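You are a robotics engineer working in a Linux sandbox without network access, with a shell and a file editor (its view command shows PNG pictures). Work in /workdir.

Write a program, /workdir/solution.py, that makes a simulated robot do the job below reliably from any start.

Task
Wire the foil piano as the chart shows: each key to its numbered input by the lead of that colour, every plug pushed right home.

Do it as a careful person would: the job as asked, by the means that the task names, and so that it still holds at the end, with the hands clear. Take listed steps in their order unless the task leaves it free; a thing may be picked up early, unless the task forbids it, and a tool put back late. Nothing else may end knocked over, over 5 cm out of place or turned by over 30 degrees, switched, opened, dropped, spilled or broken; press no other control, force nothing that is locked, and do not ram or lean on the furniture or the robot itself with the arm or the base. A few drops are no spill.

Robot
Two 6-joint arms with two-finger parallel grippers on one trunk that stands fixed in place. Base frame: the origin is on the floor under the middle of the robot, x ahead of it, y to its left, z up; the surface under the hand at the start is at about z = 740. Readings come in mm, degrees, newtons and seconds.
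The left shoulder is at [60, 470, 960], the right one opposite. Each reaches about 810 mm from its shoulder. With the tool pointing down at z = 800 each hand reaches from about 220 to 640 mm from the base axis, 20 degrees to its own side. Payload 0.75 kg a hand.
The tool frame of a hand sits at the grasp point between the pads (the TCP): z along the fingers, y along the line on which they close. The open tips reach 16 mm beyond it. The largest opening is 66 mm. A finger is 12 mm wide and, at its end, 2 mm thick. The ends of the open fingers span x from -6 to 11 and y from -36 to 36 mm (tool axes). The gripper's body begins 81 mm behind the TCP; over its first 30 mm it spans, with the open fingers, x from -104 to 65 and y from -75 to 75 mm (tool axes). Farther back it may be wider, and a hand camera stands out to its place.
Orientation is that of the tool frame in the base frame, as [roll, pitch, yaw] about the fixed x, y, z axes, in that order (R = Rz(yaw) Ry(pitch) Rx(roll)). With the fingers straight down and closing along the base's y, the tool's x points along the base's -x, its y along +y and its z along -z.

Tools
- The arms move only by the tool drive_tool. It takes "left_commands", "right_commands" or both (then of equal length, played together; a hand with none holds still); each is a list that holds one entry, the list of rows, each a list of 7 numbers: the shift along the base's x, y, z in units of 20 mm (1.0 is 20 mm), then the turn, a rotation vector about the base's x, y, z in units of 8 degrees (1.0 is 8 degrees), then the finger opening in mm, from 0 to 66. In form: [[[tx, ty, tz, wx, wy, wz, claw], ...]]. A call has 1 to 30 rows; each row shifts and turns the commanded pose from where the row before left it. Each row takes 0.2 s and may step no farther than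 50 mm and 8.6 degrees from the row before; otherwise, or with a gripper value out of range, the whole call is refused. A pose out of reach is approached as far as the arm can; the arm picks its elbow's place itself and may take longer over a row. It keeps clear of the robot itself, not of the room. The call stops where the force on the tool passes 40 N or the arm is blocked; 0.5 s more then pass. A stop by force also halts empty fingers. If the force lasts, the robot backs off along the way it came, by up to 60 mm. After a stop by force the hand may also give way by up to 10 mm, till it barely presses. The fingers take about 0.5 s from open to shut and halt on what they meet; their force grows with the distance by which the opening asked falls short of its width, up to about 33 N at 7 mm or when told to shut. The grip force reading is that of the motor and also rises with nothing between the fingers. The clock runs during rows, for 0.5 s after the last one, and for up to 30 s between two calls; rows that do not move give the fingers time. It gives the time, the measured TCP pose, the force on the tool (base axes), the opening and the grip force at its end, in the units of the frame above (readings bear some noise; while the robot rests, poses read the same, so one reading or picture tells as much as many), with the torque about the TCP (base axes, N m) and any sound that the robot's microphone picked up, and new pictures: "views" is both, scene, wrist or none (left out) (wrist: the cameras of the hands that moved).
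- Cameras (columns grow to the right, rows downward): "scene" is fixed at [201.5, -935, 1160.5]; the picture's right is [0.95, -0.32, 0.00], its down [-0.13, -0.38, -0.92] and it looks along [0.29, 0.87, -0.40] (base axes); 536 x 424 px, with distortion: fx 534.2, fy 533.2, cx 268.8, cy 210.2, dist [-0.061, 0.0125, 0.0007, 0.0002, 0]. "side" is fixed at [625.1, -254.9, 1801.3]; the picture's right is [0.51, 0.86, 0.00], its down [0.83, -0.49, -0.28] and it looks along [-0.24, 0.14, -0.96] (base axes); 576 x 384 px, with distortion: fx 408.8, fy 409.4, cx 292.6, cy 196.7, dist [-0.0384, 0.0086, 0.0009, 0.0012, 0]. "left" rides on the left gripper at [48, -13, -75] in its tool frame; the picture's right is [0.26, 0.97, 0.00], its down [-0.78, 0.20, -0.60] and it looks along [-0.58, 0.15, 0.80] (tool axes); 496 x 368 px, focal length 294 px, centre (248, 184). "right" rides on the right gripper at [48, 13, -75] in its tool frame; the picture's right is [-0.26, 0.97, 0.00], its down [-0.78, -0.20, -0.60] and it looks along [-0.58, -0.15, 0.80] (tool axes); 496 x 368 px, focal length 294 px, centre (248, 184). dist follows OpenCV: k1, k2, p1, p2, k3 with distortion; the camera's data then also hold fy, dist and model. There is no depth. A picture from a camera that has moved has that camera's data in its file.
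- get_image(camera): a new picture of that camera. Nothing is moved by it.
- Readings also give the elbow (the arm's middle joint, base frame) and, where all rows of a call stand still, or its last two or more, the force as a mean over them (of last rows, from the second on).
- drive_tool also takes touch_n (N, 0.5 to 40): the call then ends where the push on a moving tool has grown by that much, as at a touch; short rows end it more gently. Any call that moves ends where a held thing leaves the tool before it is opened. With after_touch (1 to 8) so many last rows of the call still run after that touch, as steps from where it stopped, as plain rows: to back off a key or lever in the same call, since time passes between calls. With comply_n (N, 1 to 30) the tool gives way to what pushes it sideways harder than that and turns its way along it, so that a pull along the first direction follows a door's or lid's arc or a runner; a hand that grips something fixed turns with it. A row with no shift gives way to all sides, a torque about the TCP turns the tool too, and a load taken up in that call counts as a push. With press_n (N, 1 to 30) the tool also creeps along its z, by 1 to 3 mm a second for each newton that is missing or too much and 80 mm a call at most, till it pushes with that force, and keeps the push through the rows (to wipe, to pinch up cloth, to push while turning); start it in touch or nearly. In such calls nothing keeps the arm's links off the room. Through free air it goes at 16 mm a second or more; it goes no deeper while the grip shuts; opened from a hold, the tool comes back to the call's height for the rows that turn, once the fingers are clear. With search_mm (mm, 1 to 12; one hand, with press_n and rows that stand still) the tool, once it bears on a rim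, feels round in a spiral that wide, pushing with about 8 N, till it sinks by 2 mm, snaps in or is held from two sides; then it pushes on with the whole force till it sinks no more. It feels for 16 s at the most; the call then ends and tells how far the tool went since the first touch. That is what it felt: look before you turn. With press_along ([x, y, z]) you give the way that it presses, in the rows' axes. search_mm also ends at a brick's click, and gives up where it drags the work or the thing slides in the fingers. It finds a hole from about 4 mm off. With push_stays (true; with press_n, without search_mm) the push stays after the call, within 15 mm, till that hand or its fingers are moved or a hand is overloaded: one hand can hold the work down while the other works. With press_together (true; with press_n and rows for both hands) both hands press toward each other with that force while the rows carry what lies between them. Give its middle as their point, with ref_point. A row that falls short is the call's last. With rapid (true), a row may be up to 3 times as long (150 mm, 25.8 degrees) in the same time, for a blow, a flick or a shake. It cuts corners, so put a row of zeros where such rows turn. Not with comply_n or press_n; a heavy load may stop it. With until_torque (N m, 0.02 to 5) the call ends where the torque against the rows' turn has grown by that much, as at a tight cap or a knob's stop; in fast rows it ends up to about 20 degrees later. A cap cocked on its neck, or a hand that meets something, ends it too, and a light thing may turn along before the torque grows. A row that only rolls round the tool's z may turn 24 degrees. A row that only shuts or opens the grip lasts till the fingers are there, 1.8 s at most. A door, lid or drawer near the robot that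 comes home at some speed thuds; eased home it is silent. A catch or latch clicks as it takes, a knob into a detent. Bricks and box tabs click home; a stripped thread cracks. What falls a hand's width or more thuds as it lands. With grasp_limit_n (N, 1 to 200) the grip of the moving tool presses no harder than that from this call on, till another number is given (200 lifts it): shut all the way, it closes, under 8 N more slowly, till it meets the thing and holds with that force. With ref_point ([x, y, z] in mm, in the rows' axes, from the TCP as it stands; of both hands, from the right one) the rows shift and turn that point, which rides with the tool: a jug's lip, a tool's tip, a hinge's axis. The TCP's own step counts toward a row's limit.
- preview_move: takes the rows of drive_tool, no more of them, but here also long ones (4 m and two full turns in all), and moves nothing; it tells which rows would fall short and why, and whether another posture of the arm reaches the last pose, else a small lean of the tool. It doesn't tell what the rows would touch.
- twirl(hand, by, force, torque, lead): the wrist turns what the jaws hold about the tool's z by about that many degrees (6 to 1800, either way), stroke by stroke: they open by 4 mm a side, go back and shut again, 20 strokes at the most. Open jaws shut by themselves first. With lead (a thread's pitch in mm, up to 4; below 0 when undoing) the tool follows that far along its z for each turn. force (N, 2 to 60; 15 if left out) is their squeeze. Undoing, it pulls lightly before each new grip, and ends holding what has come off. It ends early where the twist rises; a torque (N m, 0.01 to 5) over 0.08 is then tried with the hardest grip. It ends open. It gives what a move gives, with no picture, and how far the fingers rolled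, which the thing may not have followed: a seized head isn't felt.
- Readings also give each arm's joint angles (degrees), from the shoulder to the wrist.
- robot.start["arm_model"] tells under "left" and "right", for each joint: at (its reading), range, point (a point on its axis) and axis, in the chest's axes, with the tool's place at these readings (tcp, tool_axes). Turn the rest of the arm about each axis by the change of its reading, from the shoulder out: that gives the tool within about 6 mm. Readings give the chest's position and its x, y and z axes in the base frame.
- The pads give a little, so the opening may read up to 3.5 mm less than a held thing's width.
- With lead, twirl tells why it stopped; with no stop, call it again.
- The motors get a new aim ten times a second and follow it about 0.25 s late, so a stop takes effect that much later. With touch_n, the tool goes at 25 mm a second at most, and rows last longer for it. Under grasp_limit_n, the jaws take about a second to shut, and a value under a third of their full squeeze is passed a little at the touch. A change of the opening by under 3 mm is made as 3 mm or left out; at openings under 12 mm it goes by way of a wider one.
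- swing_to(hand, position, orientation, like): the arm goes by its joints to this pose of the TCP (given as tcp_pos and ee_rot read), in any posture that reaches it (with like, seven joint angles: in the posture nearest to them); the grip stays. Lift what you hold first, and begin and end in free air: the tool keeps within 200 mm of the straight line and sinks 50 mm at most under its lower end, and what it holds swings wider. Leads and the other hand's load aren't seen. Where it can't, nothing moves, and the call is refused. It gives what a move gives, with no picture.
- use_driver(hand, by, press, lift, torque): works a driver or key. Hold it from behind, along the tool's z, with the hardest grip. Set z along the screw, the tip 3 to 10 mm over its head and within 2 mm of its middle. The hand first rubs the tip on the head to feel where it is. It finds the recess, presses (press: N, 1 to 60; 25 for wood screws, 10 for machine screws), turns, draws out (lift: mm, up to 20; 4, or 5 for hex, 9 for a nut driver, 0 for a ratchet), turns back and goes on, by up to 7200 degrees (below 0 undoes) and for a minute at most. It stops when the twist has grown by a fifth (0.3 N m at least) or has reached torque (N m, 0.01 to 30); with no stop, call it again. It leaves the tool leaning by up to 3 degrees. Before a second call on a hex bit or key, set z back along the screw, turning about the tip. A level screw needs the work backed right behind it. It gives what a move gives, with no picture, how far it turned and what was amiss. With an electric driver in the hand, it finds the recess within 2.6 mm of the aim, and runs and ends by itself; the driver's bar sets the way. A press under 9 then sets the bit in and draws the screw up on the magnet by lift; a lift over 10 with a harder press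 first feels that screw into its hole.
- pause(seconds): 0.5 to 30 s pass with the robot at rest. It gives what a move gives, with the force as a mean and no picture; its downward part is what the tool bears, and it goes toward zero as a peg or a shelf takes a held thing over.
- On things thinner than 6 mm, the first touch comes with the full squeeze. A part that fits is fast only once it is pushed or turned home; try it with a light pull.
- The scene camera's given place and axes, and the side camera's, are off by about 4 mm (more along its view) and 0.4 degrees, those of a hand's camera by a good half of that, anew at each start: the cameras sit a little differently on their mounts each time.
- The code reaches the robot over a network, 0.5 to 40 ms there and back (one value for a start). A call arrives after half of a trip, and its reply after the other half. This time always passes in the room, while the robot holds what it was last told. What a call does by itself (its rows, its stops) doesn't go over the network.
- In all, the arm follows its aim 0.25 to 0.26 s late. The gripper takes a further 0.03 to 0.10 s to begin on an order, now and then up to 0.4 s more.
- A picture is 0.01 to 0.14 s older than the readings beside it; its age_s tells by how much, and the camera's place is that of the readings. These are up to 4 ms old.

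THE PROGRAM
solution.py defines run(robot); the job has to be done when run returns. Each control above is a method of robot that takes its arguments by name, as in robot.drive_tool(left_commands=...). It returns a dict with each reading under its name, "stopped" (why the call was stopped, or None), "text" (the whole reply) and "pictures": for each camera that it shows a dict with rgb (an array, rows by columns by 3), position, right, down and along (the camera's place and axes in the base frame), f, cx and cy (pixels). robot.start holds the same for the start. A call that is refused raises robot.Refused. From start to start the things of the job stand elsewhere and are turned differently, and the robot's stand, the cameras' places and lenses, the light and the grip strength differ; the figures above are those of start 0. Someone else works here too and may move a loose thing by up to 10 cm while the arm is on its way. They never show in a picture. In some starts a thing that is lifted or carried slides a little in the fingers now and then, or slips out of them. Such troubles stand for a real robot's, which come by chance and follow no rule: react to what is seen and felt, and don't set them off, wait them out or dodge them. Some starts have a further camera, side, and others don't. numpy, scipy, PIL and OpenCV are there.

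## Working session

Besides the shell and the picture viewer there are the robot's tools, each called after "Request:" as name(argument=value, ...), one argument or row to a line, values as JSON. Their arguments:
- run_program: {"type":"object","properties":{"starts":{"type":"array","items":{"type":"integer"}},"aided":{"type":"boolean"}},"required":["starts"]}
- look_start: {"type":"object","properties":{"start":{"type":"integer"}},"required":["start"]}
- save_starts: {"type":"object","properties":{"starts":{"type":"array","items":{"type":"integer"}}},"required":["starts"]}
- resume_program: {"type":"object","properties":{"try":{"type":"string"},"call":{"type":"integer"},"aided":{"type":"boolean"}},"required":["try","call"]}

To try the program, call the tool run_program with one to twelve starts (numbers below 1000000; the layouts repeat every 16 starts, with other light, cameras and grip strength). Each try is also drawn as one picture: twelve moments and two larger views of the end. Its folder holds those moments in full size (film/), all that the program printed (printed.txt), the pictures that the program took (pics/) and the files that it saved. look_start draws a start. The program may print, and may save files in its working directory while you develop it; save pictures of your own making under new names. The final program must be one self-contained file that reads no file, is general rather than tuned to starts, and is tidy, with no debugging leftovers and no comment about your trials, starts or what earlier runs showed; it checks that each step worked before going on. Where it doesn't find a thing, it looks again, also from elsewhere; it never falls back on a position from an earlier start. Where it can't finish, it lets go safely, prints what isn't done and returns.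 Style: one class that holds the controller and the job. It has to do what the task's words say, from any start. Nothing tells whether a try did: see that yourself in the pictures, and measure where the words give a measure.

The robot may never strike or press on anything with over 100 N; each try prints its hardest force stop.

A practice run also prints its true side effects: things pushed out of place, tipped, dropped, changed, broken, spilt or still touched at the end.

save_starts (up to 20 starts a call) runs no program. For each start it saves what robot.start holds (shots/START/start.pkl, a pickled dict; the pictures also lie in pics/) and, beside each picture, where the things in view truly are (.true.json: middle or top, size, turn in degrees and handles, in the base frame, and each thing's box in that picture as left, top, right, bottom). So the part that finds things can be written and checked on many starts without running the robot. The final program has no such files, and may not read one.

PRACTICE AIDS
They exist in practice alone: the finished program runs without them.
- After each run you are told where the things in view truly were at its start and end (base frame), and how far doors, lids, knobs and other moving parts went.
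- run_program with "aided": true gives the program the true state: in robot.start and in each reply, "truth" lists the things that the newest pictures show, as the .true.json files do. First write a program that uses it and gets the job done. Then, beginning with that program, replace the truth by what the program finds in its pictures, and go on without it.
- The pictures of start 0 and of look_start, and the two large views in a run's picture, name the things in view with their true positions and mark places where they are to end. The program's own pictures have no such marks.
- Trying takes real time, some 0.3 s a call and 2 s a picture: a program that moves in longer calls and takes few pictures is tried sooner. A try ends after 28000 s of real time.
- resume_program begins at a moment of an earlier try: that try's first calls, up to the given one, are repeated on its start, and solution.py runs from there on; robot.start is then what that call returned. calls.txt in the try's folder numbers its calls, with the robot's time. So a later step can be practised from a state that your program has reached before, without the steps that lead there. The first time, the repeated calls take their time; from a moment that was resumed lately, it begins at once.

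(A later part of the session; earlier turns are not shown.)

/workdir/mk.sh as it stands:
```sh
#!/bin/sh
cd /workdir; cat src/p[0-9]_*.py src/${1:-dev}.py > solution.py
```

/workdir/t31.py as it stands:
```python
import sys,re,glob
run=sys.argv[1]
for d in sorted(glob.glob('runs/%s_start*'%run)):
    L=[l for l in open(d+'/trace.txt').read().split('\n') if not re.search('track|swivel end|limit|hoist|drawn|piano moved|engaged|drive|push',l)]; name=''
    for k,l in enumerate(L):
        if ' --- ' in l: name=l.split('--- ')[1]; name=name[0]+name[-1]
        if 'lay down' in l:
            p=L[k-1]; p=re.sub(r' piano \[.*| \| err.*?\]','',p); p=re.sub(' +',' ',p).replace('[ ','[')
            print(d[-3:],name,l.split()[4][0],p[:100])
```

```bash
cd /workdir && cat src/p2_see.py
```

```text
    # ---------------------------------------------------------------- cameras

    @staticmethod
    def given_camera(picture):
        u, _, v = np.linalg.svd(np.array([picture[k] for k in ("right", "down", "along")]).T)
        return np.array(picture["position"], float), u @ v

    def eye_on_tool(self, hand, error=None):
        error = self.error[hand] if error is None else error
        place, axes = self.mount[hand]
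        return place + error[6:9], Rotation.from_rotvec(error[9:], True).as_matrix() @ axes

    def eye_in_room(self, hand, joints, error=None):
        error = self.error[hand] if error is None else error
        place, axes = self.forward(hand, joints + error[:6])
        eye, eye_axes = self.eye_on_tool(hand, error)
        return place + axes @ eye, axes @ eye_axes

    def snap(self, hand):
        """A new picture of a hand's camera, with the joint readings that belong to it."""
        picture = self.robot.get_image(camera=hand)["pictures"][hand]
        eye, eye_axes = self.given_camera(picture)
        axes = eye_axes @ self.mount[hand][1].T
        view = SimpleNamespace(
            hand=hand, rgb=np.asarray(picture["rgb"], np.uint8), focal=picture["f"],
            centre=np.array([picture["cx"], picture["cy"]], float),
            joints=self.inverse(hand, eye - axes @ self.mount[hand][0], axes),
            opening=self.reading[hand + "_opening"])
        view.gray = cv2.cvtColor(view.rgb, cv2.COLOR_RGB2GRAY).astype(np.float32)
        view.eye = self.eye_in_room(hand, view.joints)
        return view

    @staticmethod
    def project(view, points, eye=None):
        place, axes = view.eye if eye is None else eye
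        seen = (points - place) @ axes
        return view.centre + view.focal * seen[..., :2] / np.maximum(seen[..., 2:], 1.0)

    @staticmethod
    def on_level(view, pixels, z):
        """Where the rays through these pixels meet the height z."""
        flat = (np.asarray(pixels, float) - view.centre) / view.focal
        rays = np.concatenate([flat, np.ones_like(flat[..., :1])], -1) @ view.eye[1].T
        return view.eye[0] + rays * (z - view.eye[0][2]) / np.minimum(rays[..., 2:], -0.05)

    @staticmethod
    def sample(image, pixels):
        """The image's values at an array of pixels, zero outside it."""
        table = np.asarray(pixels, np.float32).reshape((-1,) + ((1,) + np.shape(pixels))[-2:])
        values = cv2.remap(image, table, None, cv2.INTER_LINEAR)
        return values.reshape(np.shape(pixels)[:-1] + image.shape[2:])

    def clear(self, view):
        """1 where the fingers don't hide the view."""
        mask = np.ones(view.rgb.shape[:2], np.float32)
        for side in (-1, 1):
            outline = FINGER_OUTLINE * [1, side, 1] + [0, side * view.opening / 2, 0]
            outer, tip, heel, inner = self.project(view, outline, self.eye_on_tool(view.hand))
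            corners = [tip + 900 * unit(outer - tip), tip, heel, heel + 900 * unit(inner - heel)]
            cv2.fillPoly(mask, [np.int32(corners)], 0)
        return cv2.erode(mask, np.ones((7, 7)), borderValue=0)

    def chroma(self, view):
        """Saturation and hue of each pixel as a complex number."""
        rgb = cv2.GaussianBlur(view.rgb / self.white[view.hand], (0, 0), 0.6)
        hue, saturation, value = np.moveaxis(cv2.cvtColor(rgb, cv2.COLOR_RGB2HSV), -1, 0)
        return saturation * np.clip(value / 14, 0, 1) * np.exp(1j * np.radians(hue))

    def likeness(self, view, colour):
        """1 for a pixel of a lead's colour, 0 for a grey one."""
        hue, saturation = COLOURS[colour]
        ratio = self.chroma(view) / (saturation * np.exp(1j * np.radians(hue)))
        return np.clip(1 - np.hypot(np.minimum(ratio.real - 1, 0), 1.5 * ratio.imag), 0, 1)

    def tint(self, view, colour):
        """How much light of a lead's hue each pixel has; unlike saturation it blurs evenly."""
        rgb = cv2.GaussianBlur(view.rgb / self.white[view.hand], (0, 0), 0.6)
        light = rgb @ np.exp(1j * np.radians(np.array([0, 120, 240]) - COLOURS[colour][0]))
        return np.float32(np.maximum(light.real - 0.7 * abs(light.imag), 0))

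    def from_above(self, view, image, middle, half, cell, yaw=0.0):
        """A level square round middle as seen from above, and the room's point of each cell."""
        steps = np.arange(-round(half / cell), round(half / cell) + 1) * cell
        square = np.stack(np.meshgrid(steps, steps, [0.0], indexing="ij"), -1)[:, :, 0]
        points = middle + square @ turn(2, yaw).T
        return self.sample(image, self.project(view, points)), points

    @staticmethod
    def summit(score, points, i, j):
        """The point between the cells at which the score peaks near cell i, j."""
        fine = [(a - c) / (2 * min(a - 2 * b + c, -1e-9))
                for a, b, c in (score[i - 1:i + 2, j], score[i, j - 1:j + 2])]
        return points[i, j] + fine @ (points[[i + 1, i], [j, j + 1]] - points[i, j])

    def vantage(self, hand, target, distance, yaw=None, tilt=-10.0, lead=24.0):
        """A pose from which the camera sees target, lead degrees ahead of the fingers' way."""
        eye = self.eye_on_tool(hand)[0]
        ray = unit(turn(1, -lead) @ UP - [0, eye[1] / distance, 0])
        yaw = bearing(target - self.shoulder[hand]) / 2 if yaw is None else yaw
        options = []
        for more_yaw, more_tilt, share in itertools.product(
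                range(-60, 61, 15), range(-16, 49, 8), (1.0, 0.85, 1.2)):
            axes = facing(yaw + more_yaw, tilt + more_tilt)
            place = target - axes @ (ray * distance * share + eye)
            if place[2] > self.top_near(place) + 35 and abs(tilt + more_tilt) <= 36:
                cost = (more_yaw / 20) ** 2 + (more_tilt / 12) ** 2 + 4 * abs(share - 1)
                options.append((cost, place, axes))
        return self.easiest(hand, options)

    def top_near(self, place):
        """Height of what may stand under the fingers there."""
        if self.board is None:
            return 850
        x, y, _ = self.to_board(place)
        return 835 if x > -70 and abs(y) < BOARD_HALF + 20 else BOARD_Z

    def look(self, hand, target, distance, **how):
        """A picture of target from about that far, or None if the hand can't get one."""
        pose = self.vantage(hand, np.asarray(target, float), distance, **how)
        if pose is None:
            return None
        self.park(OTHER[hand])
        self.grip[hand] = 66.0
        self.travel(hand, *pose)
        return self.snap(hand)

    # ---------------------------------------------------------------- the piano

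    def rings(self, view, middle, half, cell):
        """(pixel, point) of each ring within a square on the level of a socket row, best first."""
        image, points = self.from_above(view, view.gray, middle, half + 11, cell)
        steps = np.arange(-round(10 / cell), round(10 / cell) + 1) * cell
        radius = np.hypot(*np.meshgrid(steps, steps))
        blur = max(0.2, 0.45 * norm(middle - view.eye[0]) / view.focal)
        hole, ring = (1 / (1 + np.exp((radius - edge) / blur))
                      for edge in (HOLE_RADIUS, RING_RADIUS))
        weight = np.clip((9.6 - radius) / cell + 0.5, 0, 1)
        weight /= weight.sum()
        zones = np.stack([hole, ring - hole, 1 - ring])
        sums = np.stack([cv2.filter2D(image, cv2.CV_64F, zone * weight) for zone in zones], -1)
        shades = sums @ np.linalg.inv(np.einsum("aij,bij,ij->ab", zones, zones, weight))
        mean = sums.sum(-1)
        spread = cv2.filter2D(image * image, cv2.CV_64F, weight) - mean ** 2
        score = ((shades * sums).sum(-1) - mean ** 2) / (spread + 4)
        hole, ring, face = np.moveaxis(shades, -1, 0)
        if middle[2] < SOCKETS[:, 2].mean():
            likely = (face > hole + 25) & (face > ring - 15)
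        else:
            likely = ring > face + 10
        peaks = likely & (ring > hole + 8) & (score > 0.72)
        peaks &= score == cv2.dilate(score, np.ones((7, 7)))
        peaks &= abs(points - middle).max(-1) <= half
        found = []
        for i, j in sorted(np.argwhere(peaks), key=lambda at: -score[tuple(at)]):
            point = self.summit(score, points, i, j)
            rim = self.project(view, point + [[8, 0, 0], [-8, 0, 0], [0, 8, 0], [0, -8, 0]])
            if (rim > 0).all() and (rim < view.rgb.shape[1::-1]).all():
                found.append((self.project(view, point), point))
        return found

    def learn_labels(self):
        """Keeps a picture of each socket's label, for they stay in sight as the sockets fill."""
        views = {id(view): view for view, stand, *_ in self.sightings
                 if stand == len(self.former_boards)}.values()
        layers = [np.dstack([view.gray, self.clear(view)]) for view in views]
        for mark in range(len(SOCKETS), len(MARKS)):
            patches = [self.from_above(view, layer, self.to_room(MARKS[mark]), 11, 0.5,
                                       self.board[2])[0] for view, layer in zip(views, layers)]
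            patches = [(patch[..., 0] - patch[..., 0].mean()) / (patch[..., 0].std() + 1)
                       for patch in patches if patch[..., 1].min() > 0.9]
            if patches:
                self.labels[mark] = np.median(patches, axis=0)

    def label(self, view, mark, reach):
        """(pixel, point) of a label within reach of its place as a list, empty if it isn't seen."""
        image, points = self.from_above(view, view.gray, self.to_room(MARKS[mark]), reach + 11, 0.5,
                                        self.board[2])
        score = cv2.matchTemplate(image, self.labels[mark], cv2.TM_CCOEFF_NORMED)
        i, j = np.add(np.unravel_index(score[1:-1, 1:-1].argmax(), np.subtract(score.shape, 2)), 1)
        if score[i, j] < max(0.8, score[i - 1:i + 2, j - 1:j + 2].max()):
            return []
        point = self.summit(score, points[22:, 22:], i, j)
        return [(self.project(view, point), point)]

    def match_marks(self, view, middle):
        """The ways to lay the piano on most rings and labels in view, as (pose, {mark: pixel})."""
        seen = [(k, pixel, point) for row in (0, 5) for pixel, point in
                self.rings(view, np.r_[middle[:2], SOCKETS[row, 2]], 240, 0.8)[:8]
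                for k in range(row, row + 5) if k not in self.filled]
        seen += [(k, *found) for k in self.labels for found in self.label(view, k, 130)]
        labelled = [(k, complex(*point[:2]), pixel) for k, pixel, point in seen]
        pattern = MARKS[:, 0] + 1j * MARKS[:, 1]
        ways = {}
        for (k, a, _), (m, b, _) in itertools.combinations(labelled, 2):
            if k == m or a == b:
                continue
            scale = (a - b) / (pattern[k] - pattern[m])
            if abs(abs(scale) - 1) > 0.15 or abs(np.angle(scale, True)) > 60:
                continue
            origin = a - scale * pattern[k]
            hits = {n: pixel for n, at, pixel in labelled
                    if abs(origin + scale * pattern[n] - at) < 7}
            ways[frozenset((n, *pixel) for n, pixel in hits.items())] = (
                np.array([origin.real, origin.imag, np.angle(scale, True)]), hits)
        most = max(map(len, ways), default=0)
        return [way for key, way in ways.items() if len(key) == most]

    def calibrate(self):
        """Fits the arms' errors and the piano's poses to all marks sighted so far."""
        spread = np.tile(ERROR_SPREAD, 2)
        boards = np.array(self.former_boards + [self.board])
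        data = [[np.array(column) for column in zip(*(
            (view.joints, stand, MARKS[mark], (pixel - view.centre) / view.focal)
            for view, stand, mark, pixel in self.sightings if view.hand == hand))]
            for hand in SIDE]

        def misfit(x):
            poses = x[24:].reshape(-1, 3)
            parts = [x[:24] / spread, ((poses - boards) / [100, 100, 5]).ravel()]
            for hand, error, columns in zip(SIDE, (x[:12], x[12:24]), data):
                if columns:
                    joints, stands, marks, rays = columns
                    eyes, axes = self.eye_in_room(hand, joints, error)
                    points = np.einsum("nij,nj->ni", turn(2, poses[stands, 2]), marks)
                    points[:, :2] += poses[stands, :2]
                    seen = np.einsum("ni,nij->nj", points - eyes, axes)
                    off = (seen[:, :2] / seen[:, 2:] - rays).ravel() / 0.002
                    parts.append(off / (1 + off ** 2) ** 0.25)
            return np.concatenate(parts)

        x = least_squares(misfit, np.r_[self.error["left"], self.error["right"], boards.ravel()],
                          x_scale="jac", max_nfev=30).x
        self.error, self.board = dict(zip(SIDE, (x[:12], x[12:24]))), x[-3:]
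        self.former_boards = list(x[24:-3].reshape(-1, 3))
        for view, *_ in self.sightings:
            view.eye = self.eye_in_room(view.hand, view.joints)

    def note(self, view, found):
        """Takes the {mark: pixel} of one picture into the calibration."""
        stand = len(self.former_boards)
        self.sightings = [sighting for sighting in self.sightings if sighting[0] is not view]
        self.sightings += [(view, stand, mark, pixel) for mark, pixel in found.items()]
        self.calibrate()

    def sight(self, view, reach):
        """{mark: pixel} of the marks that are seen within reach of their places and agree."""
        found = {}
        for mark, point in enumerate(self.to_room(MARKS)):
            if mark in self.filled or norm(point - view.eye[0]) > 400:
                continue
            if mark < len(SOCKETS):
                seen = self.rings(view, point, reach, 0.4 if reach < 12 else 0.8)
            else:
                seen = self.label(view, mark, reach) if mark in self.labels else []
            for pixel, at in seen[:1]:
                found[mark] = pixel, at - point
        shift = np.median([off for _, off in found.values()], axis=0) if found else None
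        return {mark: pixel for mark, (pixel, off) in found.items()
                if norm(off - shift) < 1.5 + reach / 3}

    def track(self, view):
        """Fits the piano's pose to the marks near their places; returns whether there are any."""
        found = self.sight(view, 8)
        if not found:
            return False
        marks, pixels, before = MARKS[list(found)], np.array(list(found.values())), self.board

        def misfit(x):
            """Unknowns: the change of the piano's pose and the error in the camera's height."""
            eye = view.eye[0] + x[3] * UP, view.eye[1]
            off = self.project(view, self.to_room(marks, before + x[:3]), eye) - pixels
            return np.r_[off.ravel() / 0.7, x / [4, 4, 1, 0.8]]

        x = least_squares(misfit, np.zeros(4), loss="soft_l1").x
        self.say('   track', sorted(found), x, 'res', abs(misfit(x)[:-4]).max())
        self.board = before + x[:3]
        return True

    def locate(self, view):
        """Like track, but also finds a piano that has been moved a good way."""
        ways = self.match_marks(view, self.to_room([30, 0, 0]))
        if len(ways) == 1 and len(ways[0][1]) > max(3, len(self.sight(view, 8)) + 1):
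            self.say('   piano moved?', ways[0][0] - self.board, sorted(ways[0][1]))
            self.board = ways[0][0]
        return self.track(view)

    def find_piano(self, hand):
        """Looks round until the marks in one picture fit the piano in only one way."""
        if self.board is None:
            spots = [np.array([x, y, 780.0]) for y in (-70, 70, -210, 210) for x in (440, 350, 530)]
        else:
            spots = [self.to_room([x, y, 780]) for y in (0, -90, 90) for x in (0, -90, 80)]
        for spot in spots:
            for distance in (300, 270, 330):
                view = self.look(hand, spot, distance, yaw=0, tilt=0, lead=15)
                ways = self.match_marks(view, spot) if view else []
                if not ways or len(ways[0][1]) < 3:
                    break
                board, hits = ways[0]
                if len(ways) == 1 and len(hits) >= (4 if self.labels else 6):
                    self.former_boards += [] if self.board is None else [self.board]
                    self.board = board
                    self.note(view, hits)
                    return True
                middle = np.mean([board for board, _ in ways], axis=0)
                spot = self.to_room(SOCKETS[2], middle)
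        return False

    def calibrate_hand(self, hand):
        """Photographs the sockets with the wrist turned every way."""
        side, views = SIDE[hand], []
        for yaw, tilt, distance, across in (
                (10, 10, 260, 0), (-25, -5, 200, -50), (-60, 15, 190, -60), (15, -25, 190, -60),
                (35, 30, 150, 0), (75, 20, 170, -30), (110, -15, 180, -60), (160, -20, 190, -60),
                (180, 15, 170, -70), (90, 5, 150, -100), (70, 0, 240, -40)):
            target = self.to_room([25, across * side, 785])
            view = self.look(hand, target, distance, yaw=yaw * side, tilt=tilt, lead=22)
            if view:
                views.append(view)
                ways = self.match_marks(view, target)
                if len(ways) == 1 and len(ways[0][1]) >= 6:
                    self.note(view, ways[0][1])
        if not any(view.hand == hand for view, *_ in self.sightings) and not self.find_piano(hand):
            return False
        for reach in (16, 3):
            used = 0
            for view in views:
                view.eye = self.eye_in_room(hand, view.joints)
                found = self.sight(view, reach)
                self.note(view, found if len(found) >= 3 else {})
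                used += len(found) >= 3
        faces = [self.sample(view.rgb, self.project(view, self.to_room(SOCKETS[k] + [0, y, 0])))
                 for view, _, k, _ in self.sightings if view.hand == hand and k < 5
                 for y in (-14, 14)]
        shades = [face / face.mean() for face in faces if 40 < face.max() < 250]
        if shades:
            self.white[hand] = np.median(shades, axis=0).astype(np.float32)
        return used >= 4 and abs(self.error[hand] / ERROR_SPREAD).max() < 4.5

    def get_bearings(self):
        """Finds the piano and calibrates both hands on it; starts over if that doesn't add up."""
        for _ in range(3):
            self.error = {hand: np.zeros(12) for hand in SIDE}
            self.board, self.former_boards, self.sightings = None, [], []
            if ((self.find_piano("right") or self.find_piano("left"))
                    and self.calibrate_hand("right") and self.calibrate_hand("left")):
                self.learn_labels()
                return True
            self.say('bearings again', self.error)
        return False

    def check_piano(self, hand):
        """Makes sure that the piano is where it is believed to be."""
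        view = self.look(hand, self.to_room([10, -40 * SIDE[hand], 785]), 250, tilt=5, lead=18)
        if not (view and self.locate(view)):
            self.say('   find piano')
            self.find_piano(hand) or self.find_piano(OTHER[hand])
```

```bash
cd /workdir && cat src/p3_plug.py; ./mk.sh; python -c "import solution"; cat sm.py
```

```text
    # ---------------------------------------------------------------- the chart

    def chart_in(self, view, askew):
        """The lines of a chart turned by about askew as {colour: (key, input)}, or None."""
        heights, lefts = np.arange(770.0, 1010, 1.5), np.arange(330.0, -330, -1.5)
        plane = np.stack(np.meshgrid(0.0, lefts, heights, indexing="ij"), -1)[0].transpose(1, 0, 2)
        pixels = self.project(view, self.to_room(plane @ turn(2, askew).T + [240, 0, 0]))
        chroma = self.chroma(view) * self.clear(view)
        chroma = self.sample(np.dstack([chroma.real, chroma.imag]), pixels) @ [1, 1j]
        tracks = np.full((len(heights), len(COLOURS)), np.nan)
        for index, (hue, _) in enumerate(COLOURS.values()):
            mask = np.uint8((abs(chroma) > 0.27) & (abs(wrap(np.angle(chroma, True) - hue)) < 22))
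            mask -= cv2.morphologyEx(mask, cv2.MORPH_OPEN, np.ones((1, 15)))
            _, labels, stats, _ = cv2.connectedComponentsWithStats(mask)
            mask &= (stats[:, cv2.CC_STAT_HEIGHT] > 15)[labels]
            for row, line in enumerate(mask):
                columns = np.flatnonzero(line)
                if len(columns) and np.ptp(columns) < 15:
                    tracks[row, index] = columns.mean()
        gaps = np.diff(np.sort(tracks, axis=1), axis=1)
        even = np.flatnonzero((gaps.min(1) > 20) & (gaps.min(1) > 0.55 * gaps.max(1)))
        if len(even) < 6 or even[-2] - even[1] < 1.3 * gaps[even].mean():
            return None
        keys, inputs = (np.argsort(np.argsort(tracks[row])) for row in even[[1, -2]])
        return {colour: (int(k), 5 + int(i)) for colour, k, i in zip(COLOURS, keys, inputs)}

    def read_chart(self):
        """Looks at the chart from place after place until two pictures agree."""
        readings = []
        for distance, hand, y in itertools.product((480, 400, 560), ("left", "right"),
                                                   (0, 50, -50, 110, -110)):
            view = self.look(hand, self.to_room([250, y, 860]), distance,
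                             yaw=self.board[2], tilt=12, lead=52)
            tries = (self.chart_in(view, askew) for askew in (0, 15, -15, 30, -30) if view)
            wiring = next(filter(None, tries), None)
            if wiring and wiring in readings:
                return wiring
            readings.append(wiring)
        return None

    # ---------------------------------------------------------------- the plugs

    def shot(self, view, eye, colour, clear):
        """What fitting a plug needs of a picture: its tint, its brightness and its usable part."""
        layers = [self.tint(view, colour), cv2.GaussianBlur(view.gray, (0, 0), 0.5), clear]
        return SimpleNamespace(view=view, eye=eye, layers=np.dstack(layers))

    def edges(self, shot, middle, pin):
        """Pixels, outward normals and weights of a plug's EDGES; middle and pin may be stacks."""
        ahead = ((shot.eye[0] - middle) * pin).sum(-1, keepdims=True)
        toward = shot.eye[0] - middle - ahead * pin
        frame = np.stack([pin, np.cross(pin, unit(toward)), unit(toward)], -2)
        along, radius, across, face, inner, _, weight = EDGES.T
        sight = (ahead - along) * face / norm(toward)[..., None]
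        depth = np.where(face == 0, radius ** 2 / norm(toward)[..., None],
                         np.sqrt(radius ** 2 - across ** 2) * np.where(sight > 9 * inner, -1, 1))
        local = np.stack(np.broadcast_arrays(along, across, depth), -1)
        tangent = np.where(face[:, None] == 0, [1.0, 0, 0], np.cross([1.0, 0, 0], local))
        outward = np.stack([face, np.sign(across) * (face == 0), 0 * face], -1)
        pixels, onward, outward = (
            self.project(shot.view, middle[..., None, :] + (local + 0.1 * more) @ frame, shot.eye)
            for more in (0, tangent, outward))
        normals = unit(onward - pixels)[..., ::-1] * [1, -1]
        normals *= np.sign(((outward - pixels) * normals).sum(-1, keepdims=True))
        return pixels, normals, weight * np.clip(np.where(inner, 4 * sight - 0.3, 1), 0, 1)

    def contrast(self, shot, pixels, normals, steps):
        """How steeply the picture changes across each edge at these steps along its normal."""
        inside, outside = (
            self.sample(shot.layers, pixels[..., None, :] + (steps + side)[:, None]
                        * normals[..., None, :]) for side in (-0.9, 0.9))
        level = np.maximum(inside, outside).max(-2, keepdims=True) + 12
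        tint, gray, _ = np.moveaxis((inside - outside) / level, -1, 0)
        return np.where(EDGES[:, 5:6], tint, abs(gray)), inside[..., len(steps) // 2, 2] > 0.9

    def fit_plug(self, shot, shape, start, spread, reaches):
        """Fits a plug to the edges in a shot; returns the unknowns and the fit's quality.

        shape turns the unknowns, expected within spread of start, into middle and pin direction.
        The quality is the share of edges found, less if the pin's end shows the cone's colour.
        """
        x = np.array(start, float)
        for reach in reaches:
            pixels, normals, weights = self.edges(shot, *shape(x))
            steps = np.arange(-reach, reach + 0.1, 0.2)
            fall, shown = self.contrast(shot, pixels, normals, steps)
            best = (fall * np.exp(-(steps / reach) ** 2 / 2)).argmax(1)
            found = pixels + steps[best, None] * normals
            trust = np.clip(fall[np.arange(len(best)), best] / 0.12 - 0.4, 0, 1) * shown

            def offsets(x):
                return ((self.edges(shot, *shape(x))[0] - found) * normals).sum(1)

            def misfit(x):
                off = offsets(x) / (0.2 + reach / 5)
                return np.r_[np.sqrt(weights) * trust * off / np.sqrt(1 + (off / 2) ** 2),
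                             (x - start) / spread]

            x = least_squares(misfit, x, x_scale=spread, max_nfev=8).x
        outline = weights * EDGES[:, 5]
        hit = (abs(offsets(x)) < 1.1) & (trust > 0.4)
        quality = outline @ hit / max(outline @ shown, 0.6 * outline.sum())
        middle, pin = shape(x)
        axis = middle + np.linspace([-23, -8, 19], [-18, 8, 26], 6)[..., None] * pin
        cone, body, metal = self.sample(
            shot.layers[..., 0], self.project(shot.view, axis, shot.eye)).mean(0)
        return x, quality * np.clip(0.8 + 0.8 * (cone - metal) / (body + 1), 0, 1)

    def ground(self, point):
        """Height of the table or the piano under a point."""
        x, y, _ = self.to_board(point)
        if abs(y) < 127 and (-45 < x < 2 or 45 < x < 134):
            return SOCKETS[0 if x < 0 else 5, 2]
        return BOARD_Z if max(abs(x), abs(y)) < BOARD_HALF else TABLE_Z

    def table_shot(self, view, colour):
        """A shot for fit_plug with the plugs that are already in their sockets blanked out."""
        clear = self.clear(view)
        for socket, owner in self.filled.items():
            if owner == colour:
                foot = self.to_room(SOCKETS[socket])
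                ends = np.int32(self.project(view, np.array([foot, foot + 38 * UP])))
                width = min(200, int(18 * view.focal / norm(foot + 20 * UP - view.eye[0])))
                cv2.line(clear, tuple(ends[0]), tuple(ends[1]), 0, width)
        return self.shot(view, view.eye, colour, clear)

    @staticmethod
    def lying_shape(x):
        return x[:3], turn(2, x[3]) @ turn(1, x[4])[:, 0]

    def refine(self, shot, middle, yaw):
        """The lying plug that fits a shot best near this guess, either way round."""
        spread = np.array([6, 6, 4, 15, 8])
        x, quality = max((self.fit_plug(shot, self.lying_shape, np.r_[middle, way, 0], spread, reaches)
                          for way in (yaw, yaw + 180) for reaches in ((6, 3.5, 2), (3, 2, 2))),
                         key=lambda fit: fit[1])
        middle, pin = self.lying_shape(x)
        return SimpleNamespace(middle=middle, pin=pin, quality=quality)

    def gap(self, view, socket):
        """How far the plug stands out of a filled socket, or None if the picture doesn't tell."""
        shot = self.shot(view, view.eye, self.filled[socket], self.clear(view))
        foot = self.to_room(SOCKETS[socket])

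        def shape(x):
            pin = turn(0, x[3]) @ turn(1, x[4]) @ -UP
            return foot + x[:3] - BODY_HALF * pin, pin

        x, quality = max((self.fit_plug(shot, shape, [0, 0, gap, 0, 0], np.array([0.5, 0.5, 4, 2, 2]),
                                        (4, 2.5, 1.5)) for gap in (0, 4, 8)), key=lambda fit: fit[1])
        return x[2] if quality > 0.7 else None

    def review(self, view, socket, tolerance):
        """Notes if a picture shows a filled socket's plug to be home or gone; returns its gap."""
        gap = self.gap(view, socket)
        if gap is not None and gap < tolerance:
            self.home.add(socket)
        for pixel, _ in self.rings(view, self.to_room(SOCKETS[socket]), 3, 0.4)[:gap is None]:
            if self.sample(self.likeness(view, self.filled[socket]), pixel[None])[0] < 0.3:
                self.say('   EMPTY', socket)
                del self.filled[socket]
        return gap

    def plugs_in(self, view, colour):
        """The loose plugs of a colour in a picture, clearest first."""
        shot, cell = self.table_shot(view, colour), 1.25
        level = TABLE_Z + PLUG_RADIUS + 4
        middle = self.on_level(view, view.centre * [1, 0.65], level)
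        half = min(260.0, 0.9 * (view.eye[0][2] - level) + 40)
        limit = {"yellow": 0.62, "green": 0.62}.get(colour, 0.5)
        mask = np.clip((self.likeness(view, colour) - limit) / 0.2 + 0.5, 0, 1) * shot.layers[..., 2]
        image, points = self.from_above(view, mask, middle, half, cell)
        if cv2.blur(image, (7, 7)).max() < 0.5:
            return []
        steps = np.arange(-24, 25) * cell
        grid = np.stack(np.meshgrid(steps, steps, indexing="ij"), -1)
        yaws, scores = range(0, 360, 15), []
        for yaw in yaws:
            along, across = np.moveaxis(grid @ turn(2, yaw)[:2, :2], -1, 0)
            across = abs(across)
            zones = ((1.0, (abs(along) < 13) & (across < 5.5)),
                     (0.2, (abs(along + 21) < 6) & (across < 2.5)),
                     (-0.7, (abs(along + 4) < 20) & (abs(across - 11) < 2.5)),
                     (-0.5, (abs(along - 22) < 4) & (across < 7)))
            kernel = sum(weight * zone / zone.sum() for weight, zone in zones)
            scores.append(cv2.filter2D(image, -1, kernel))
        score, plugs = np.max(scores, axis=0), []
        peaks = np.argwhere((score > 0.5) & (score == cv2.dilate(score, np.ones((15, 15)))))
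        for i, j in sorted(peaks, key=lambda at: -score[tuple(at)])[:4]:
            pixel = self.project(view, points[i, j])
            for z in (SOCKETS[5, 2], SOCKETS[0, 2], BOARD_Z, TABLE_Z):
                guess = self.on_level(view, pixel, z + PLUG_RADIUS)
                if self.ground(guess) >= z:
                    break
            x, y, _ = self.to_board(guess)
            if x > 200 or abs(y) > 600:
                continue
            plug = self.refine(shot, guess, yaws[np.argmax([layer[i, j] for layer in scores])])
            body = np.array([plug.middle + along * plug.pin + across * np.cross(plug.pin, UP)
                             for along in range(-10, 11, 2) for across in (-3, 0, 3)])
            filled, shown = (self.sample(layer, self.project(view, body)).sum()
                             for layer in (mask, shot.layers[..., 2]))
            plug.quality *= min(1, filled / (0.9 * shown + 0.1))
            if plug.quality > 0.6 and all(norm(plug.middle - p.middle) > 10 for p in plugs):
                plugs.append(plug)
        return sorted(plugs, key=lambda plug: -plug.quality)
import sys,re,glob
# one line per socket; details only where the attempt wasn't clean
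run=sys.argv[1]; starts=sys.argv[2:] or sorted((d.split('start')[1] for d in glob.glob('runs/%s_start*'%run)),key=int)
for s in starts:
    L=open('runs/%s_start%s/trace.txt'%(run,s)).read().split('\n'); blocks=[]
    for l in L:
        if ' --- ' in l: blocks.append([l])
        elif blocks: blocks[-1].append(l)
    out=[]
    for b in blocks:
        t=[int(l.split()[1][1:]) for l in b if re.match(r'\d+/-?\d+ t\d',l)]
        c=lambda k:sum(k in l for l in b)
        name=b[0].split('--- ')[1]; name=name[0]+name[-1]
        fl=''.join(k*c(w) for k,w in (('m',' missed'),('L','lay down'),('s',' searched'),('R','regripped'),('?','piano moved?'),('n','no rings'),('D','drawn out'),('N','NONE'),('X','Traceback'),('P','heard: pop'),('U','pull6'),('O',' lost')))
        fl+='w'*max(0,c('swivelled')-c('picked'))+'h'*max(0,c(' hover')-1)
        n=len([l for l in b if re.search(r' push\d',l)])
        out.append('%s%s:%d/%d%s'%(name,'' if c('SEATED') else '!!',t[-1]-t[0],n,fl))
    print(s,' '.join(out))
```

Request:
run_program(
  starts=[205,192,194,196,200,202],
  aided=true,
)

```text
start 205: the program ran to its end; ended at 1713 s after 869 calls; force stops 0; side effects: none; picture: runs/019_start205/film.png
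truly, at the start (base frame, mm): red patch lead middle [590.0, 177.0, 743.0]; red plug middle [502.0, 242.0, 746.0], turned 64.0 degrees; red plug middle [484.0, 206.0, 746.0], turned 64.0 degrees; yellow patch lead middle [475.0, 195.0, 744.0]; yellow plug middle [364.0, 201.0, 746.0], turned 105.0 degrees; yellow plug middle [375.0, 162.0, 746.0], turned 105.0 degrees; green patch lead middle [514.0, 383.0, 743.0]; green plug middle [407.0, 358.0, 746.0], turned 114.0 degrees; green plug middle [423.0, 322.0, 746.0], turned 114.0 degrees; blue patch lead middle [452.0, -402.0, 743.0]; blue plug middle [359.0, -343.0, 746.0], turned 68.0 degrees; blue plug middle [344.0, -380.0, 746.0], turned 68.0 degrees; purple patch lead middle [580.0, -332.0, 743.0]; purple plug middle [482.0, -284.0, 746.0], turned 74.0 degrees; purple plug middle [471.0, -322.0, 746.0], turned 74.0 degrees; foil piano middle [482.0, -79.0, 766.0], turned -91.0 degrees
truly, at the end (base frame, mm): red patch lead middle [522.0, -19.0, 810.0]; red plug middle [560.0, -28.0, 804.0], turned -13.0 degrees; red plug middle [470.0, 24.0, 792.0], turned -80.0 degrees; yellow patch lead middle [527.0, 17.0, 809.0]; yellow plug middle [469.0, -27.0, 792.0], turned 175.0 degrees; yellow plug middle [561.0, 22.0, 804.0], turned 21.0 degrees; green patch lead middle [510.0, -75.0, 806.0]; green plug middle [469.0, -76.0, 792.0], turned 68.0 degrees; green plug middle [559.0, -78.0, 804.0], turned 114.0 degrees; blue patch lead middle [519.0, -121.0, 808.0]; blue plug middle [558.0, -178.0, 804.0], turned 83.0 degrees; blue plug middle [468.0, -126.0, 791.0], turned 69.0 degrees; purple patch lead middle [546.0, -195.0, 817.0]; purple plug middle [559.0, -128.0, 804.0], turned 47.0 degrees; purple plug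 middle [467.0, -176.0, 792.0], turned 54.0 degrees; small servo middle [366.0, -665.0, 756.0], turned -90.0 degrees
All ten plugs are home.
filled 10 heard {'snap'} calls 869 pics 169 cpu 97 clock 1712.7

start 192: the program ran to its end; ended at 2106 s after 1045 calls; force stops 0; side effects: none; picture: runs/019_start192/film.png
truly, at the start (base frame, mm): red patch lead middle [581.0, 135.0, 743.0]; red plug middle [478.0, 173.0, 746.0], turned 80.0 degrees; red plug middle [471.0, 134.0, 746.0], turned 80.0 degrees; yellow patch lead middle [452.0, 32.0, 743.0]; yellow plug middle [359.0, 89.0, 746.0], turned 69.0 degrees; yellow plug middle [344.0, 52.0, 746.0], turned 69.0 degrees; green patch lead middle [443.0, 263.0, 743.0]; green plug middle [338.0, 231.0, 746.0], turned 117.0 degrees; green plug middle [356.0, 196.0, 746.0], turned 117.0 degrees; blue patch lead middle [544.0, -499.0, 743.0]; blue plug middle [451.0, -439.0, 746.0], turned 67.0 degrees; blue plug middle [436.0, -475.0, 746.0], turned 67.0 degrees; purple patch lead middle [485.0, -388.0, 743.0]; purple plug middle [375.0, -386.0, 746.0], turned 99.0 degrees; purple plug middle [382.0, -425.0, 746.0], turned 99.0 degrees; foil piano middle [509.0, -148.0, 767.0], turned -84.0 degrees
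truly, at the end (base frame, mm): red patch lead middle [520.0, -127.0, 817.0]; red plug middle [583.0, -90.0, 804.0], turned -15.0 degrees; red plug middle [488.0, -50.0, 792.0], turned -12.0 degrees; yellow patch lead middle [523.0, -59.0, 811.0]; yellow plug middle [578.0, -41.0, 804.0], turned -41.0 degrees; yellow plug middle [493.0, -100.0, 792.0], turned 87.0 degrees; green patch lead middle [443.0, 263.0, 743.0]; green plug middle [338.0, 231.0, 746.0], turned 117.0 degrees; green plug middle [356.0, 196.0, 746.0], turned 117.0 degrees; blue patch lead middle [449.0, -245.0, 786.0]; blue plug middle [441.0, -329.0, 746.0], turned 122.0 degrees; blue plug middle [503.0, -199.0, 792.0], turned 80.0 degrees; purple patch lead middle [558.0, -194.0, 803.0]; purple plug middle [593.0, -190.0, 804.0], turned 38.0 degrees; purple plug middle [508.0, -249.0, 792.0], turned 66.0 degrees; foil piano middle [509.0, -148.0, 766.0], turned -84.0 degrees
filled 7 heard set() calls 1045 pics 175 cpu 105 clock 2106.0

start 194: the program ran to its end; ended at 1341 s after 655 calls; force stops 0; side effects: none; picture: runs/019_start194/film.png
truly, at the start (base frame, mm): red patch lead middle [457.0, 213.0, 743.0]; red plug middle [350.0, 194.0, 746.0], turned 113.0 degrees; red plug middle [362.0, 155.0, 746.0], turned 112.0 degrees; yellow patch lead middle [514.0, 9.0, 743.0]; yellow plug middle [406.0, 32.0, 746.0], turned 89.0 degrees; yellow plug middle [405.0, -8.0, 746.0], turned 89.0 degrees; green patch lead middle [534.0, 279.0, 744.0]; green plug middle [423.0, 287.0, 746.0], turned 97.0 degrees; green plug middle [430.0, 240.0, 747.0], turned 101.0 degrees; blue patch lead middle [444.0, -517.0, 744.0]; blue plug middle [346.0, -466.0, 746.0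], turned 74.0 degrees; blue plug middle [334.0, -505.0, 746.0], turned 72.0 degrees; purple patch lead middle [388.0, -447.0, 743.0]; purple plug middle [301.0, -372.0, 746.0], turned 59.0 degrees; purple plug middle [289.0, -412.0, 746.0], turned 56.0 degrees; foil piano middle [438.0, -179.0, 766.0], turned -87.0 degrees
truly, at the end (base frame, mm): red patch lead middle [471.0, -141.0, 819.0]; red plug middle [422.0, -80.0, 792.0], turned 55.0 degrees; red plug middle [515.0, -126.0, 803.0], turned 137.0 degrees; yellow patch lead middle [483.0, -120.0, 816.0]; yellow plug middle [513.0, -76.0, 804.0], turned -95.0 degrees; yellow plug middle [424.0, -130.0, 792.0], turned 78.0 degrees; green patch lead middle [490.0, -127.0, 827.0]; green plug middle [427.0, -180.0, 792.0], turned 101.0 degrees; green plug middle [518.0, -176.0, 803.0], turned 146.0 degrees; blue patch lead middle [481.0, -251.0, 812.0]; blue plug middle [522.0, -276.0, 804.0], turned 9.0 degrees; blue plug middle [429.0, -230.0, 792.0], turned 72.0 degrees; purple patch lead middle [485.0, -231.0, 806.0]; purple plug middle [520.0, -226.0, 804.0], turned 64.0 degrees; purple plug middle [431.0, -280.0, 792.0], turned 77.0 degrees; small servo middle [316.0, -765.0, 756.0], turned -90.0 degrees
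All ten plugs are home.
filled 10 heard {'snap'} calls 655 pics 121 cpu 70 clock 1340.7

start 196: the program ran to its end; ended at 1435 s after 738 calls; force stops 0; side effects: none; picture: runs/019_start196/film.png
truly, at the start (base frame, mm): red patch lead middle [448.0, 160.0, 743.0]; red plug middle [339.0, 179.0, 746.0], turned 91.0 degrees; red plug middle [340.0, 139.0, 746.0], turned 91.0 degrees; yellow patch lead middle [489.0, 37.0, 743.0]; yellow plug middle [388.0, 78.0, 746.0], turned 78.0 degrees; yellow plug middle [379.0, 39.0, 746.0], turned 78.0 degrees; green patch lead middle [432.0, 317.0, 743.0]; green plug middle [334.0, 267.0, 746.0], turned 128.0 degrees; green plug middle [358.0, 235.0, 746.0], turned 128.0 degrees; blue patch lead middle [503.0, -483.0, 743.0]; blue plug middle [402.0, -437.0, 746.0], turned 76.0 degrees; blue plug middle [393.0, -476.0, 746.0], turned 76.0 degrees; purple patch lead middle [437.0, -370.0, 743.0]; purple plug middle [332.0, -338.0, 746.0], turned 84.0 degrees; purple plug middle [327.0, -378.0, 746.0], turned 84.0 degrees; foil piano middle [487.0, -138.0, 767.0], turned -88.0 degrees
truly, at the end (base frame, mm): red patch lead middle [488.0, -75.0, 833.0]; red plug middle [472.0, -38.0, 792.0], turned 58.0 degrees; red plug middle [565.0, -84.0, 804.0], turned 167.0 degrees; yellow patch lead middle [490.0, -70.0, 809.0]; yellow plug middle [474.0, -88.0, 792.0], turned 31.0 degrees; yellow plug middle [563.0, -34.0, 804.0], turned 74.0 degrees; green patch lead middle [547.0, -100.0, 852.0]; green plug middle [476.0, -138.0, 792.0], turned 66.0 degrees; green plug middle [567.0, -134.0, 804.0], turned -14.0 degrees; blue patch lead middle [524.0, -211.0, 816.0]; blue plug middle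 [571.0, -234.0, 804.0], turned 46.0 degrees; blue plug middle [478.0, -188.0, 792.0], turned 72.0 degrees; purple patch lead middle [532.0, -191.0, 807.0]; purple plug middle [569.0, -184.0, 804.0], turned 65.0 degrees; purple plug middle [480.0, -238.0, 792.0], turned 88.0 degrees; small servo middle [316.0, -765.0, 756.0], turned -90.0 degrees
All ten plugs are home.
filled 10 heard {'snap'} calls 738 pics 130 cpu 77 clock 1434.9

start 200: the program ran to its end; ended at 259 s after 121 calls; force stops 0; side effects: none; picture: runs/019_start200/film.png
truly, at the start (base frame, mm): red patch lead middle [476.0, 169.0, 743.0]; red plug middle [373.0, 208.0, 746.0], turned 79.0 degrees; red plug middle [366.0, 169.0, 746.0], turned 79.0 degrees; yellow patch lead middle [408.0, 97.0, 743.0]; yellow plug middle [300.0, 117.0, 746.0], turned 90.0 degrees; yellow plug middle [300.0, 77.0, 746.0], turned 90.0 degrees; green patch lead middle [449.0, 329.0, 743.0]; green plug middle [347.0, 290.0, 746.0], turned 122.0 degrees; green plug middle [368.0, 256.0, 746.0], turned 122.0 degrees; blue patch lead middle [533.0, -334.0, 743.0]; blue plug middle [437.0, -387.0, 746.0], turned 129.0 degrees; blue plug middle [462.0, -418.0, 746.0], turned 129.0 degrees; purple patch lead middle [435.0, -304.0, 743.0]; purple plug middle [325.0, -305.0, 746.0], turned 101.0 degrees; purple plug middle [333.0, -345.0, 746.0], turned 101.0 degrees; foil piano middle [444.0, -116.0, 766.0], turned -83.0 degrees
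truly, at the end (base frame, mm): red patch lead middle [476.0, 169.0, 743.0]; red plug middle [373.0, 208.0, 746.0], turned 79.0 degrees; red plug middle [366.0, 169.0, 746.0], turned 79.0 degrees; yellow patch lead middle [408.0, 97.0, 743.0]; yellow plug middle [300.0, 117.0, 746.0], turned 90.0 degrees; yellow plug middle [300.0, 77.0, 746.0], turned 90.0 degrees; green patch lead middle [449.0, 329.0, 743.0]; green plug middle [347.0, 290.0, 746.0], turned 122.0 degrees; green plug middle [368.0, 256.0, 746.0], turned 122.0 degrees; blue patch lead middle [533.0, -334.0, 743.0]; blue plug middle [437.0, -387.0, 746.0], turned 129.0 degrees; blue plug middle [462.0, -418.0, 746.0], turned 129.0 degrees; purple patch lead middle [435.0, -304.0, 743.0]; purple plug middle [325.0, -305.0, 746.0], turned 101.0 degrees; purple plug middle [333.0, -345.0, 746.0], turned 101.0 degrees; small servo middle [316.0, -715.0, 756.0], turned -90.0 degrees
Not done: all leads, for the chart couldn't be read
filled 0 heard set() calls 121 pics 50 cpu 12 clock 258.6

start 202: the program ran to its end; ended at 1613 s after 793 calls; force stops 0; side effects: none; picture: runs/019_start202/film.png
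truly, at the start (base frame, mm): red patch lead middle [511.0, 229.0, 743.0]; red plug middle [403.0, 213.0, 746.0], turned 109.0 degrees; red plug middle [415.0, 175.0, 746.0], turned 109.0 degrees; yellow patch lead middle [380.0, 87.0, 743.0]; yellow plug middle [278.0, 128.0, 746.0], turned 79.0 degrees; yellow plug middle [270.0, 89.0, 746.0], turned 79.0 degrees; green patch lead middle [416.0, 376.0, 743.0]; green plug middle [309.0, 351.0, 746.0], turned 114.0 degrees; green plug middle [325.0, 314.0, 746.0], turned 114.0 degrees; blue patch lead middle [558.0, -417.0, 743.0]; blue plug middle [452.0, -443.0, 746.0], turned 114.0 degrees; blue plug middle [468.0, -480.0, 746.0], turned 114.0 degrees; purple patch lead middle [470.0, -350.0, 743.0]; purple plug middle [367.0, -312.0, 746.0], turned 80.0 degrees; purple plug middle [360.0, -352.0, 746.0], turned 80.0 degrees; foil piano middle [457.0, -115.0, 766.0], turned -80.0 degrees
truly, at the end (base frame, mm): red patch lead middle [520.0, -65.0, 820.0]; red plug middle [429.0, -18.0, 792.0], turned 109.0 degrees; red plug middle [527.0, -52.0, 804.0], turned 57.0 degrees; yellow patch lead middle [520.0, -65.0, 812.0]; yellow plug middle [438.0, -67.0, 792.0], turned 77.0 degrees; yellow plug middle [519.0, -2.0, 804.0], turned 98.0 degrees; green patch lead middle [481.0, -69.0, 829.0]; green plug middle [446.0, -117.0, 792.0], turned 90.0 degrees; green plug middle [536.0, -101.0, 804.0], turned 143.0 degrees; blue patch lead middle [510.0, -175.0, 820.0]; blue plug middle [455.0, -166.0, 792.0], turned 104.0 degrees; blue plug middle [553.0, -200.0, 804.0], turned -107.0 degrees; purple patch lead middle [509.0, -169.0, 808.0]; purple plug middle [544.0, -150.0, 804.0], turned 1.0 degrees; purple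 plug middle [463.0, -215.0, 792.0], turned 73.0 degrees; small servo middle [316.0, -715.0, 756.0], turned -90.0 degrees
All ten plugs are home.
filled 10 heard {'snap'} calls 793 pics 140 cpu 81 clock 1613.0
```

```bash
cd /workdir && python sm.py 019 && python t31.py 019 2>&1 | tail -30; cat runs/019_start200/trace.txt; ls runs/019_start200/pics | tail -32
```

```text
192 yD:120/5sD y1:262/14LLR pG:104/3s p4:110/5s rC:868/5LLLLLLssswwwwwwwwwwwhhh r2:225/3Lsww bF:149/22R b5!!:113/0Ls
194 yD:100/8 y1:143/5Ls pG:102/5 p4:90/7 bF:99/6 b5:91/5s rC:119/7sw r2:116/5s gE:164/6Ls g3:126/6
196 yD:127/5sDw y1:172/5Lww pG:96/7 p4:93/5s bF:83/5 b5:94/9 rC:103/7s r2:104/5s gE:159/6Ls g3:242/7LLL
200 
202 pG:83/5 p4:117/10s yD:109/7s y1:95/7s bF:137/11sR b5:100/5s rC:95/5s r2:348/23LssRhh gE:154/5Ls g3:212/11Ls
205 pG:105/5sh p4:88/5 yD:332/9Lssssshhhh y1:116/5s rC:221/10Lsh r2:183/7ssnh bF:97/5 b5:87/8 gE:120/4s g3:209/17LsR
192 y1 l 134/37 t293 lowered by 3.1 raised -2.0 aside 0
192 y1 l 165/41 t367 lowered by 2.8 raised -3.2 aside 0
192 rC l 396/74 t833 swivelled l q 0.95 lean 52.1 mid [7.6 1.5 12. ] op 11.0 tilt 22 true 26
192 rC l 521/91 t1103 at l q 1.00 true-sock [-3.7 -0.9 43.8] tilt 0 true 3
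192 rC l 573/99 t1203 swivelled l q 0.97 lean 52.3 mid [6.4 1.6 12.8] op 11.0 tilt 23 true 26
192 rC l 624/106 t1300 swivelled l q 0.95 lean 49.6 mid [5.7 1.5 11.7] op 11.0 tilt 20 true 24
192 rC l 677/113 t1402 swivelled l q 0.95 lean 48.4 mid [7.8 1.6 14.2] op 11.0 tilt 18 true 21
192 rC l 731/120 t1504 swivelled l q 0.95 lean 52.6 mid [4.9 1.5 12. ] op 11.0 tilt 23 true 27
192 r2 r 851/144 t1722 swivelled r q 0.89 lean 41.1 mid [5.2 -0.4 8.7] op 11.0 tilt 10 true 12
192 b5 r 1032/172 t2072 again r q 0.78 lean 1.0 mid [9.4 -0.8 5. ] op 11.0 tilt 32 true 33
194 y1 l 144/42 t312 lowered by 2.9 raised 0.6 aside 0
194 gE l 522/101 t1069 lowered by 2.1 raised 0.1 aside 0
196 y1 l 158/43 t302 lowered by 2.1 raised -3.2 aside 0
196 gE l 544/103 t1053 lowered by 1.5 raised -9.0 aside 0
196 g3 l 620/113 t1216 lowered by 3.1 raised 0.0 aside 0
196 g3 l 641/115 t1255 lowered by 2.8 raised -1.9 aside 0
196 g3 l 659/117 t1286 lowered by 2.5 raised -0.9 aside 0
202 r2 l 516/103 t1042 again l q 0.97 lean 47.7 mid [6.4 1.1 7.9] op 11.0 tilt 18 true 21
202 gE l 630/118 t1254 lowered by 2.1 raised -0.4 aside 0
202 g3 l 703/128 t1430 lowered by 1.1 raised 7.7 aside 0
205 yD l 251/62 t495 at l q 1.00 true-sock [-2.9 2.8 43.8] tilt 1 true 1
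205 rC l 453/98 t892 again l q 0.89 lean -14.0 mid [6.3 0.8 5.5] op 11.2 tilt 50 true 51
205 g3 l 772/154 t1519 lowered by 2.2 raised 0.5 aside 0
120/49 t254 chart None
107_left.json
107_left.png
112_right.json
112_right.png
114_right.json
114_right.png
117_right.json
117_right.png
119_right.json
119_right.png
121_right.json
121_right.png
126_left.json
126_left.png
129_left.json
129_left.png
131_left.json
131_left.png
133_left.json
133_left.png
135_left.json
135_left.png
140_right.json
140_right.png
142_right.json
142_right.png
144_right.json
144_right.png
147_right.json
147_right.png
149_right.json
149_right.png
```

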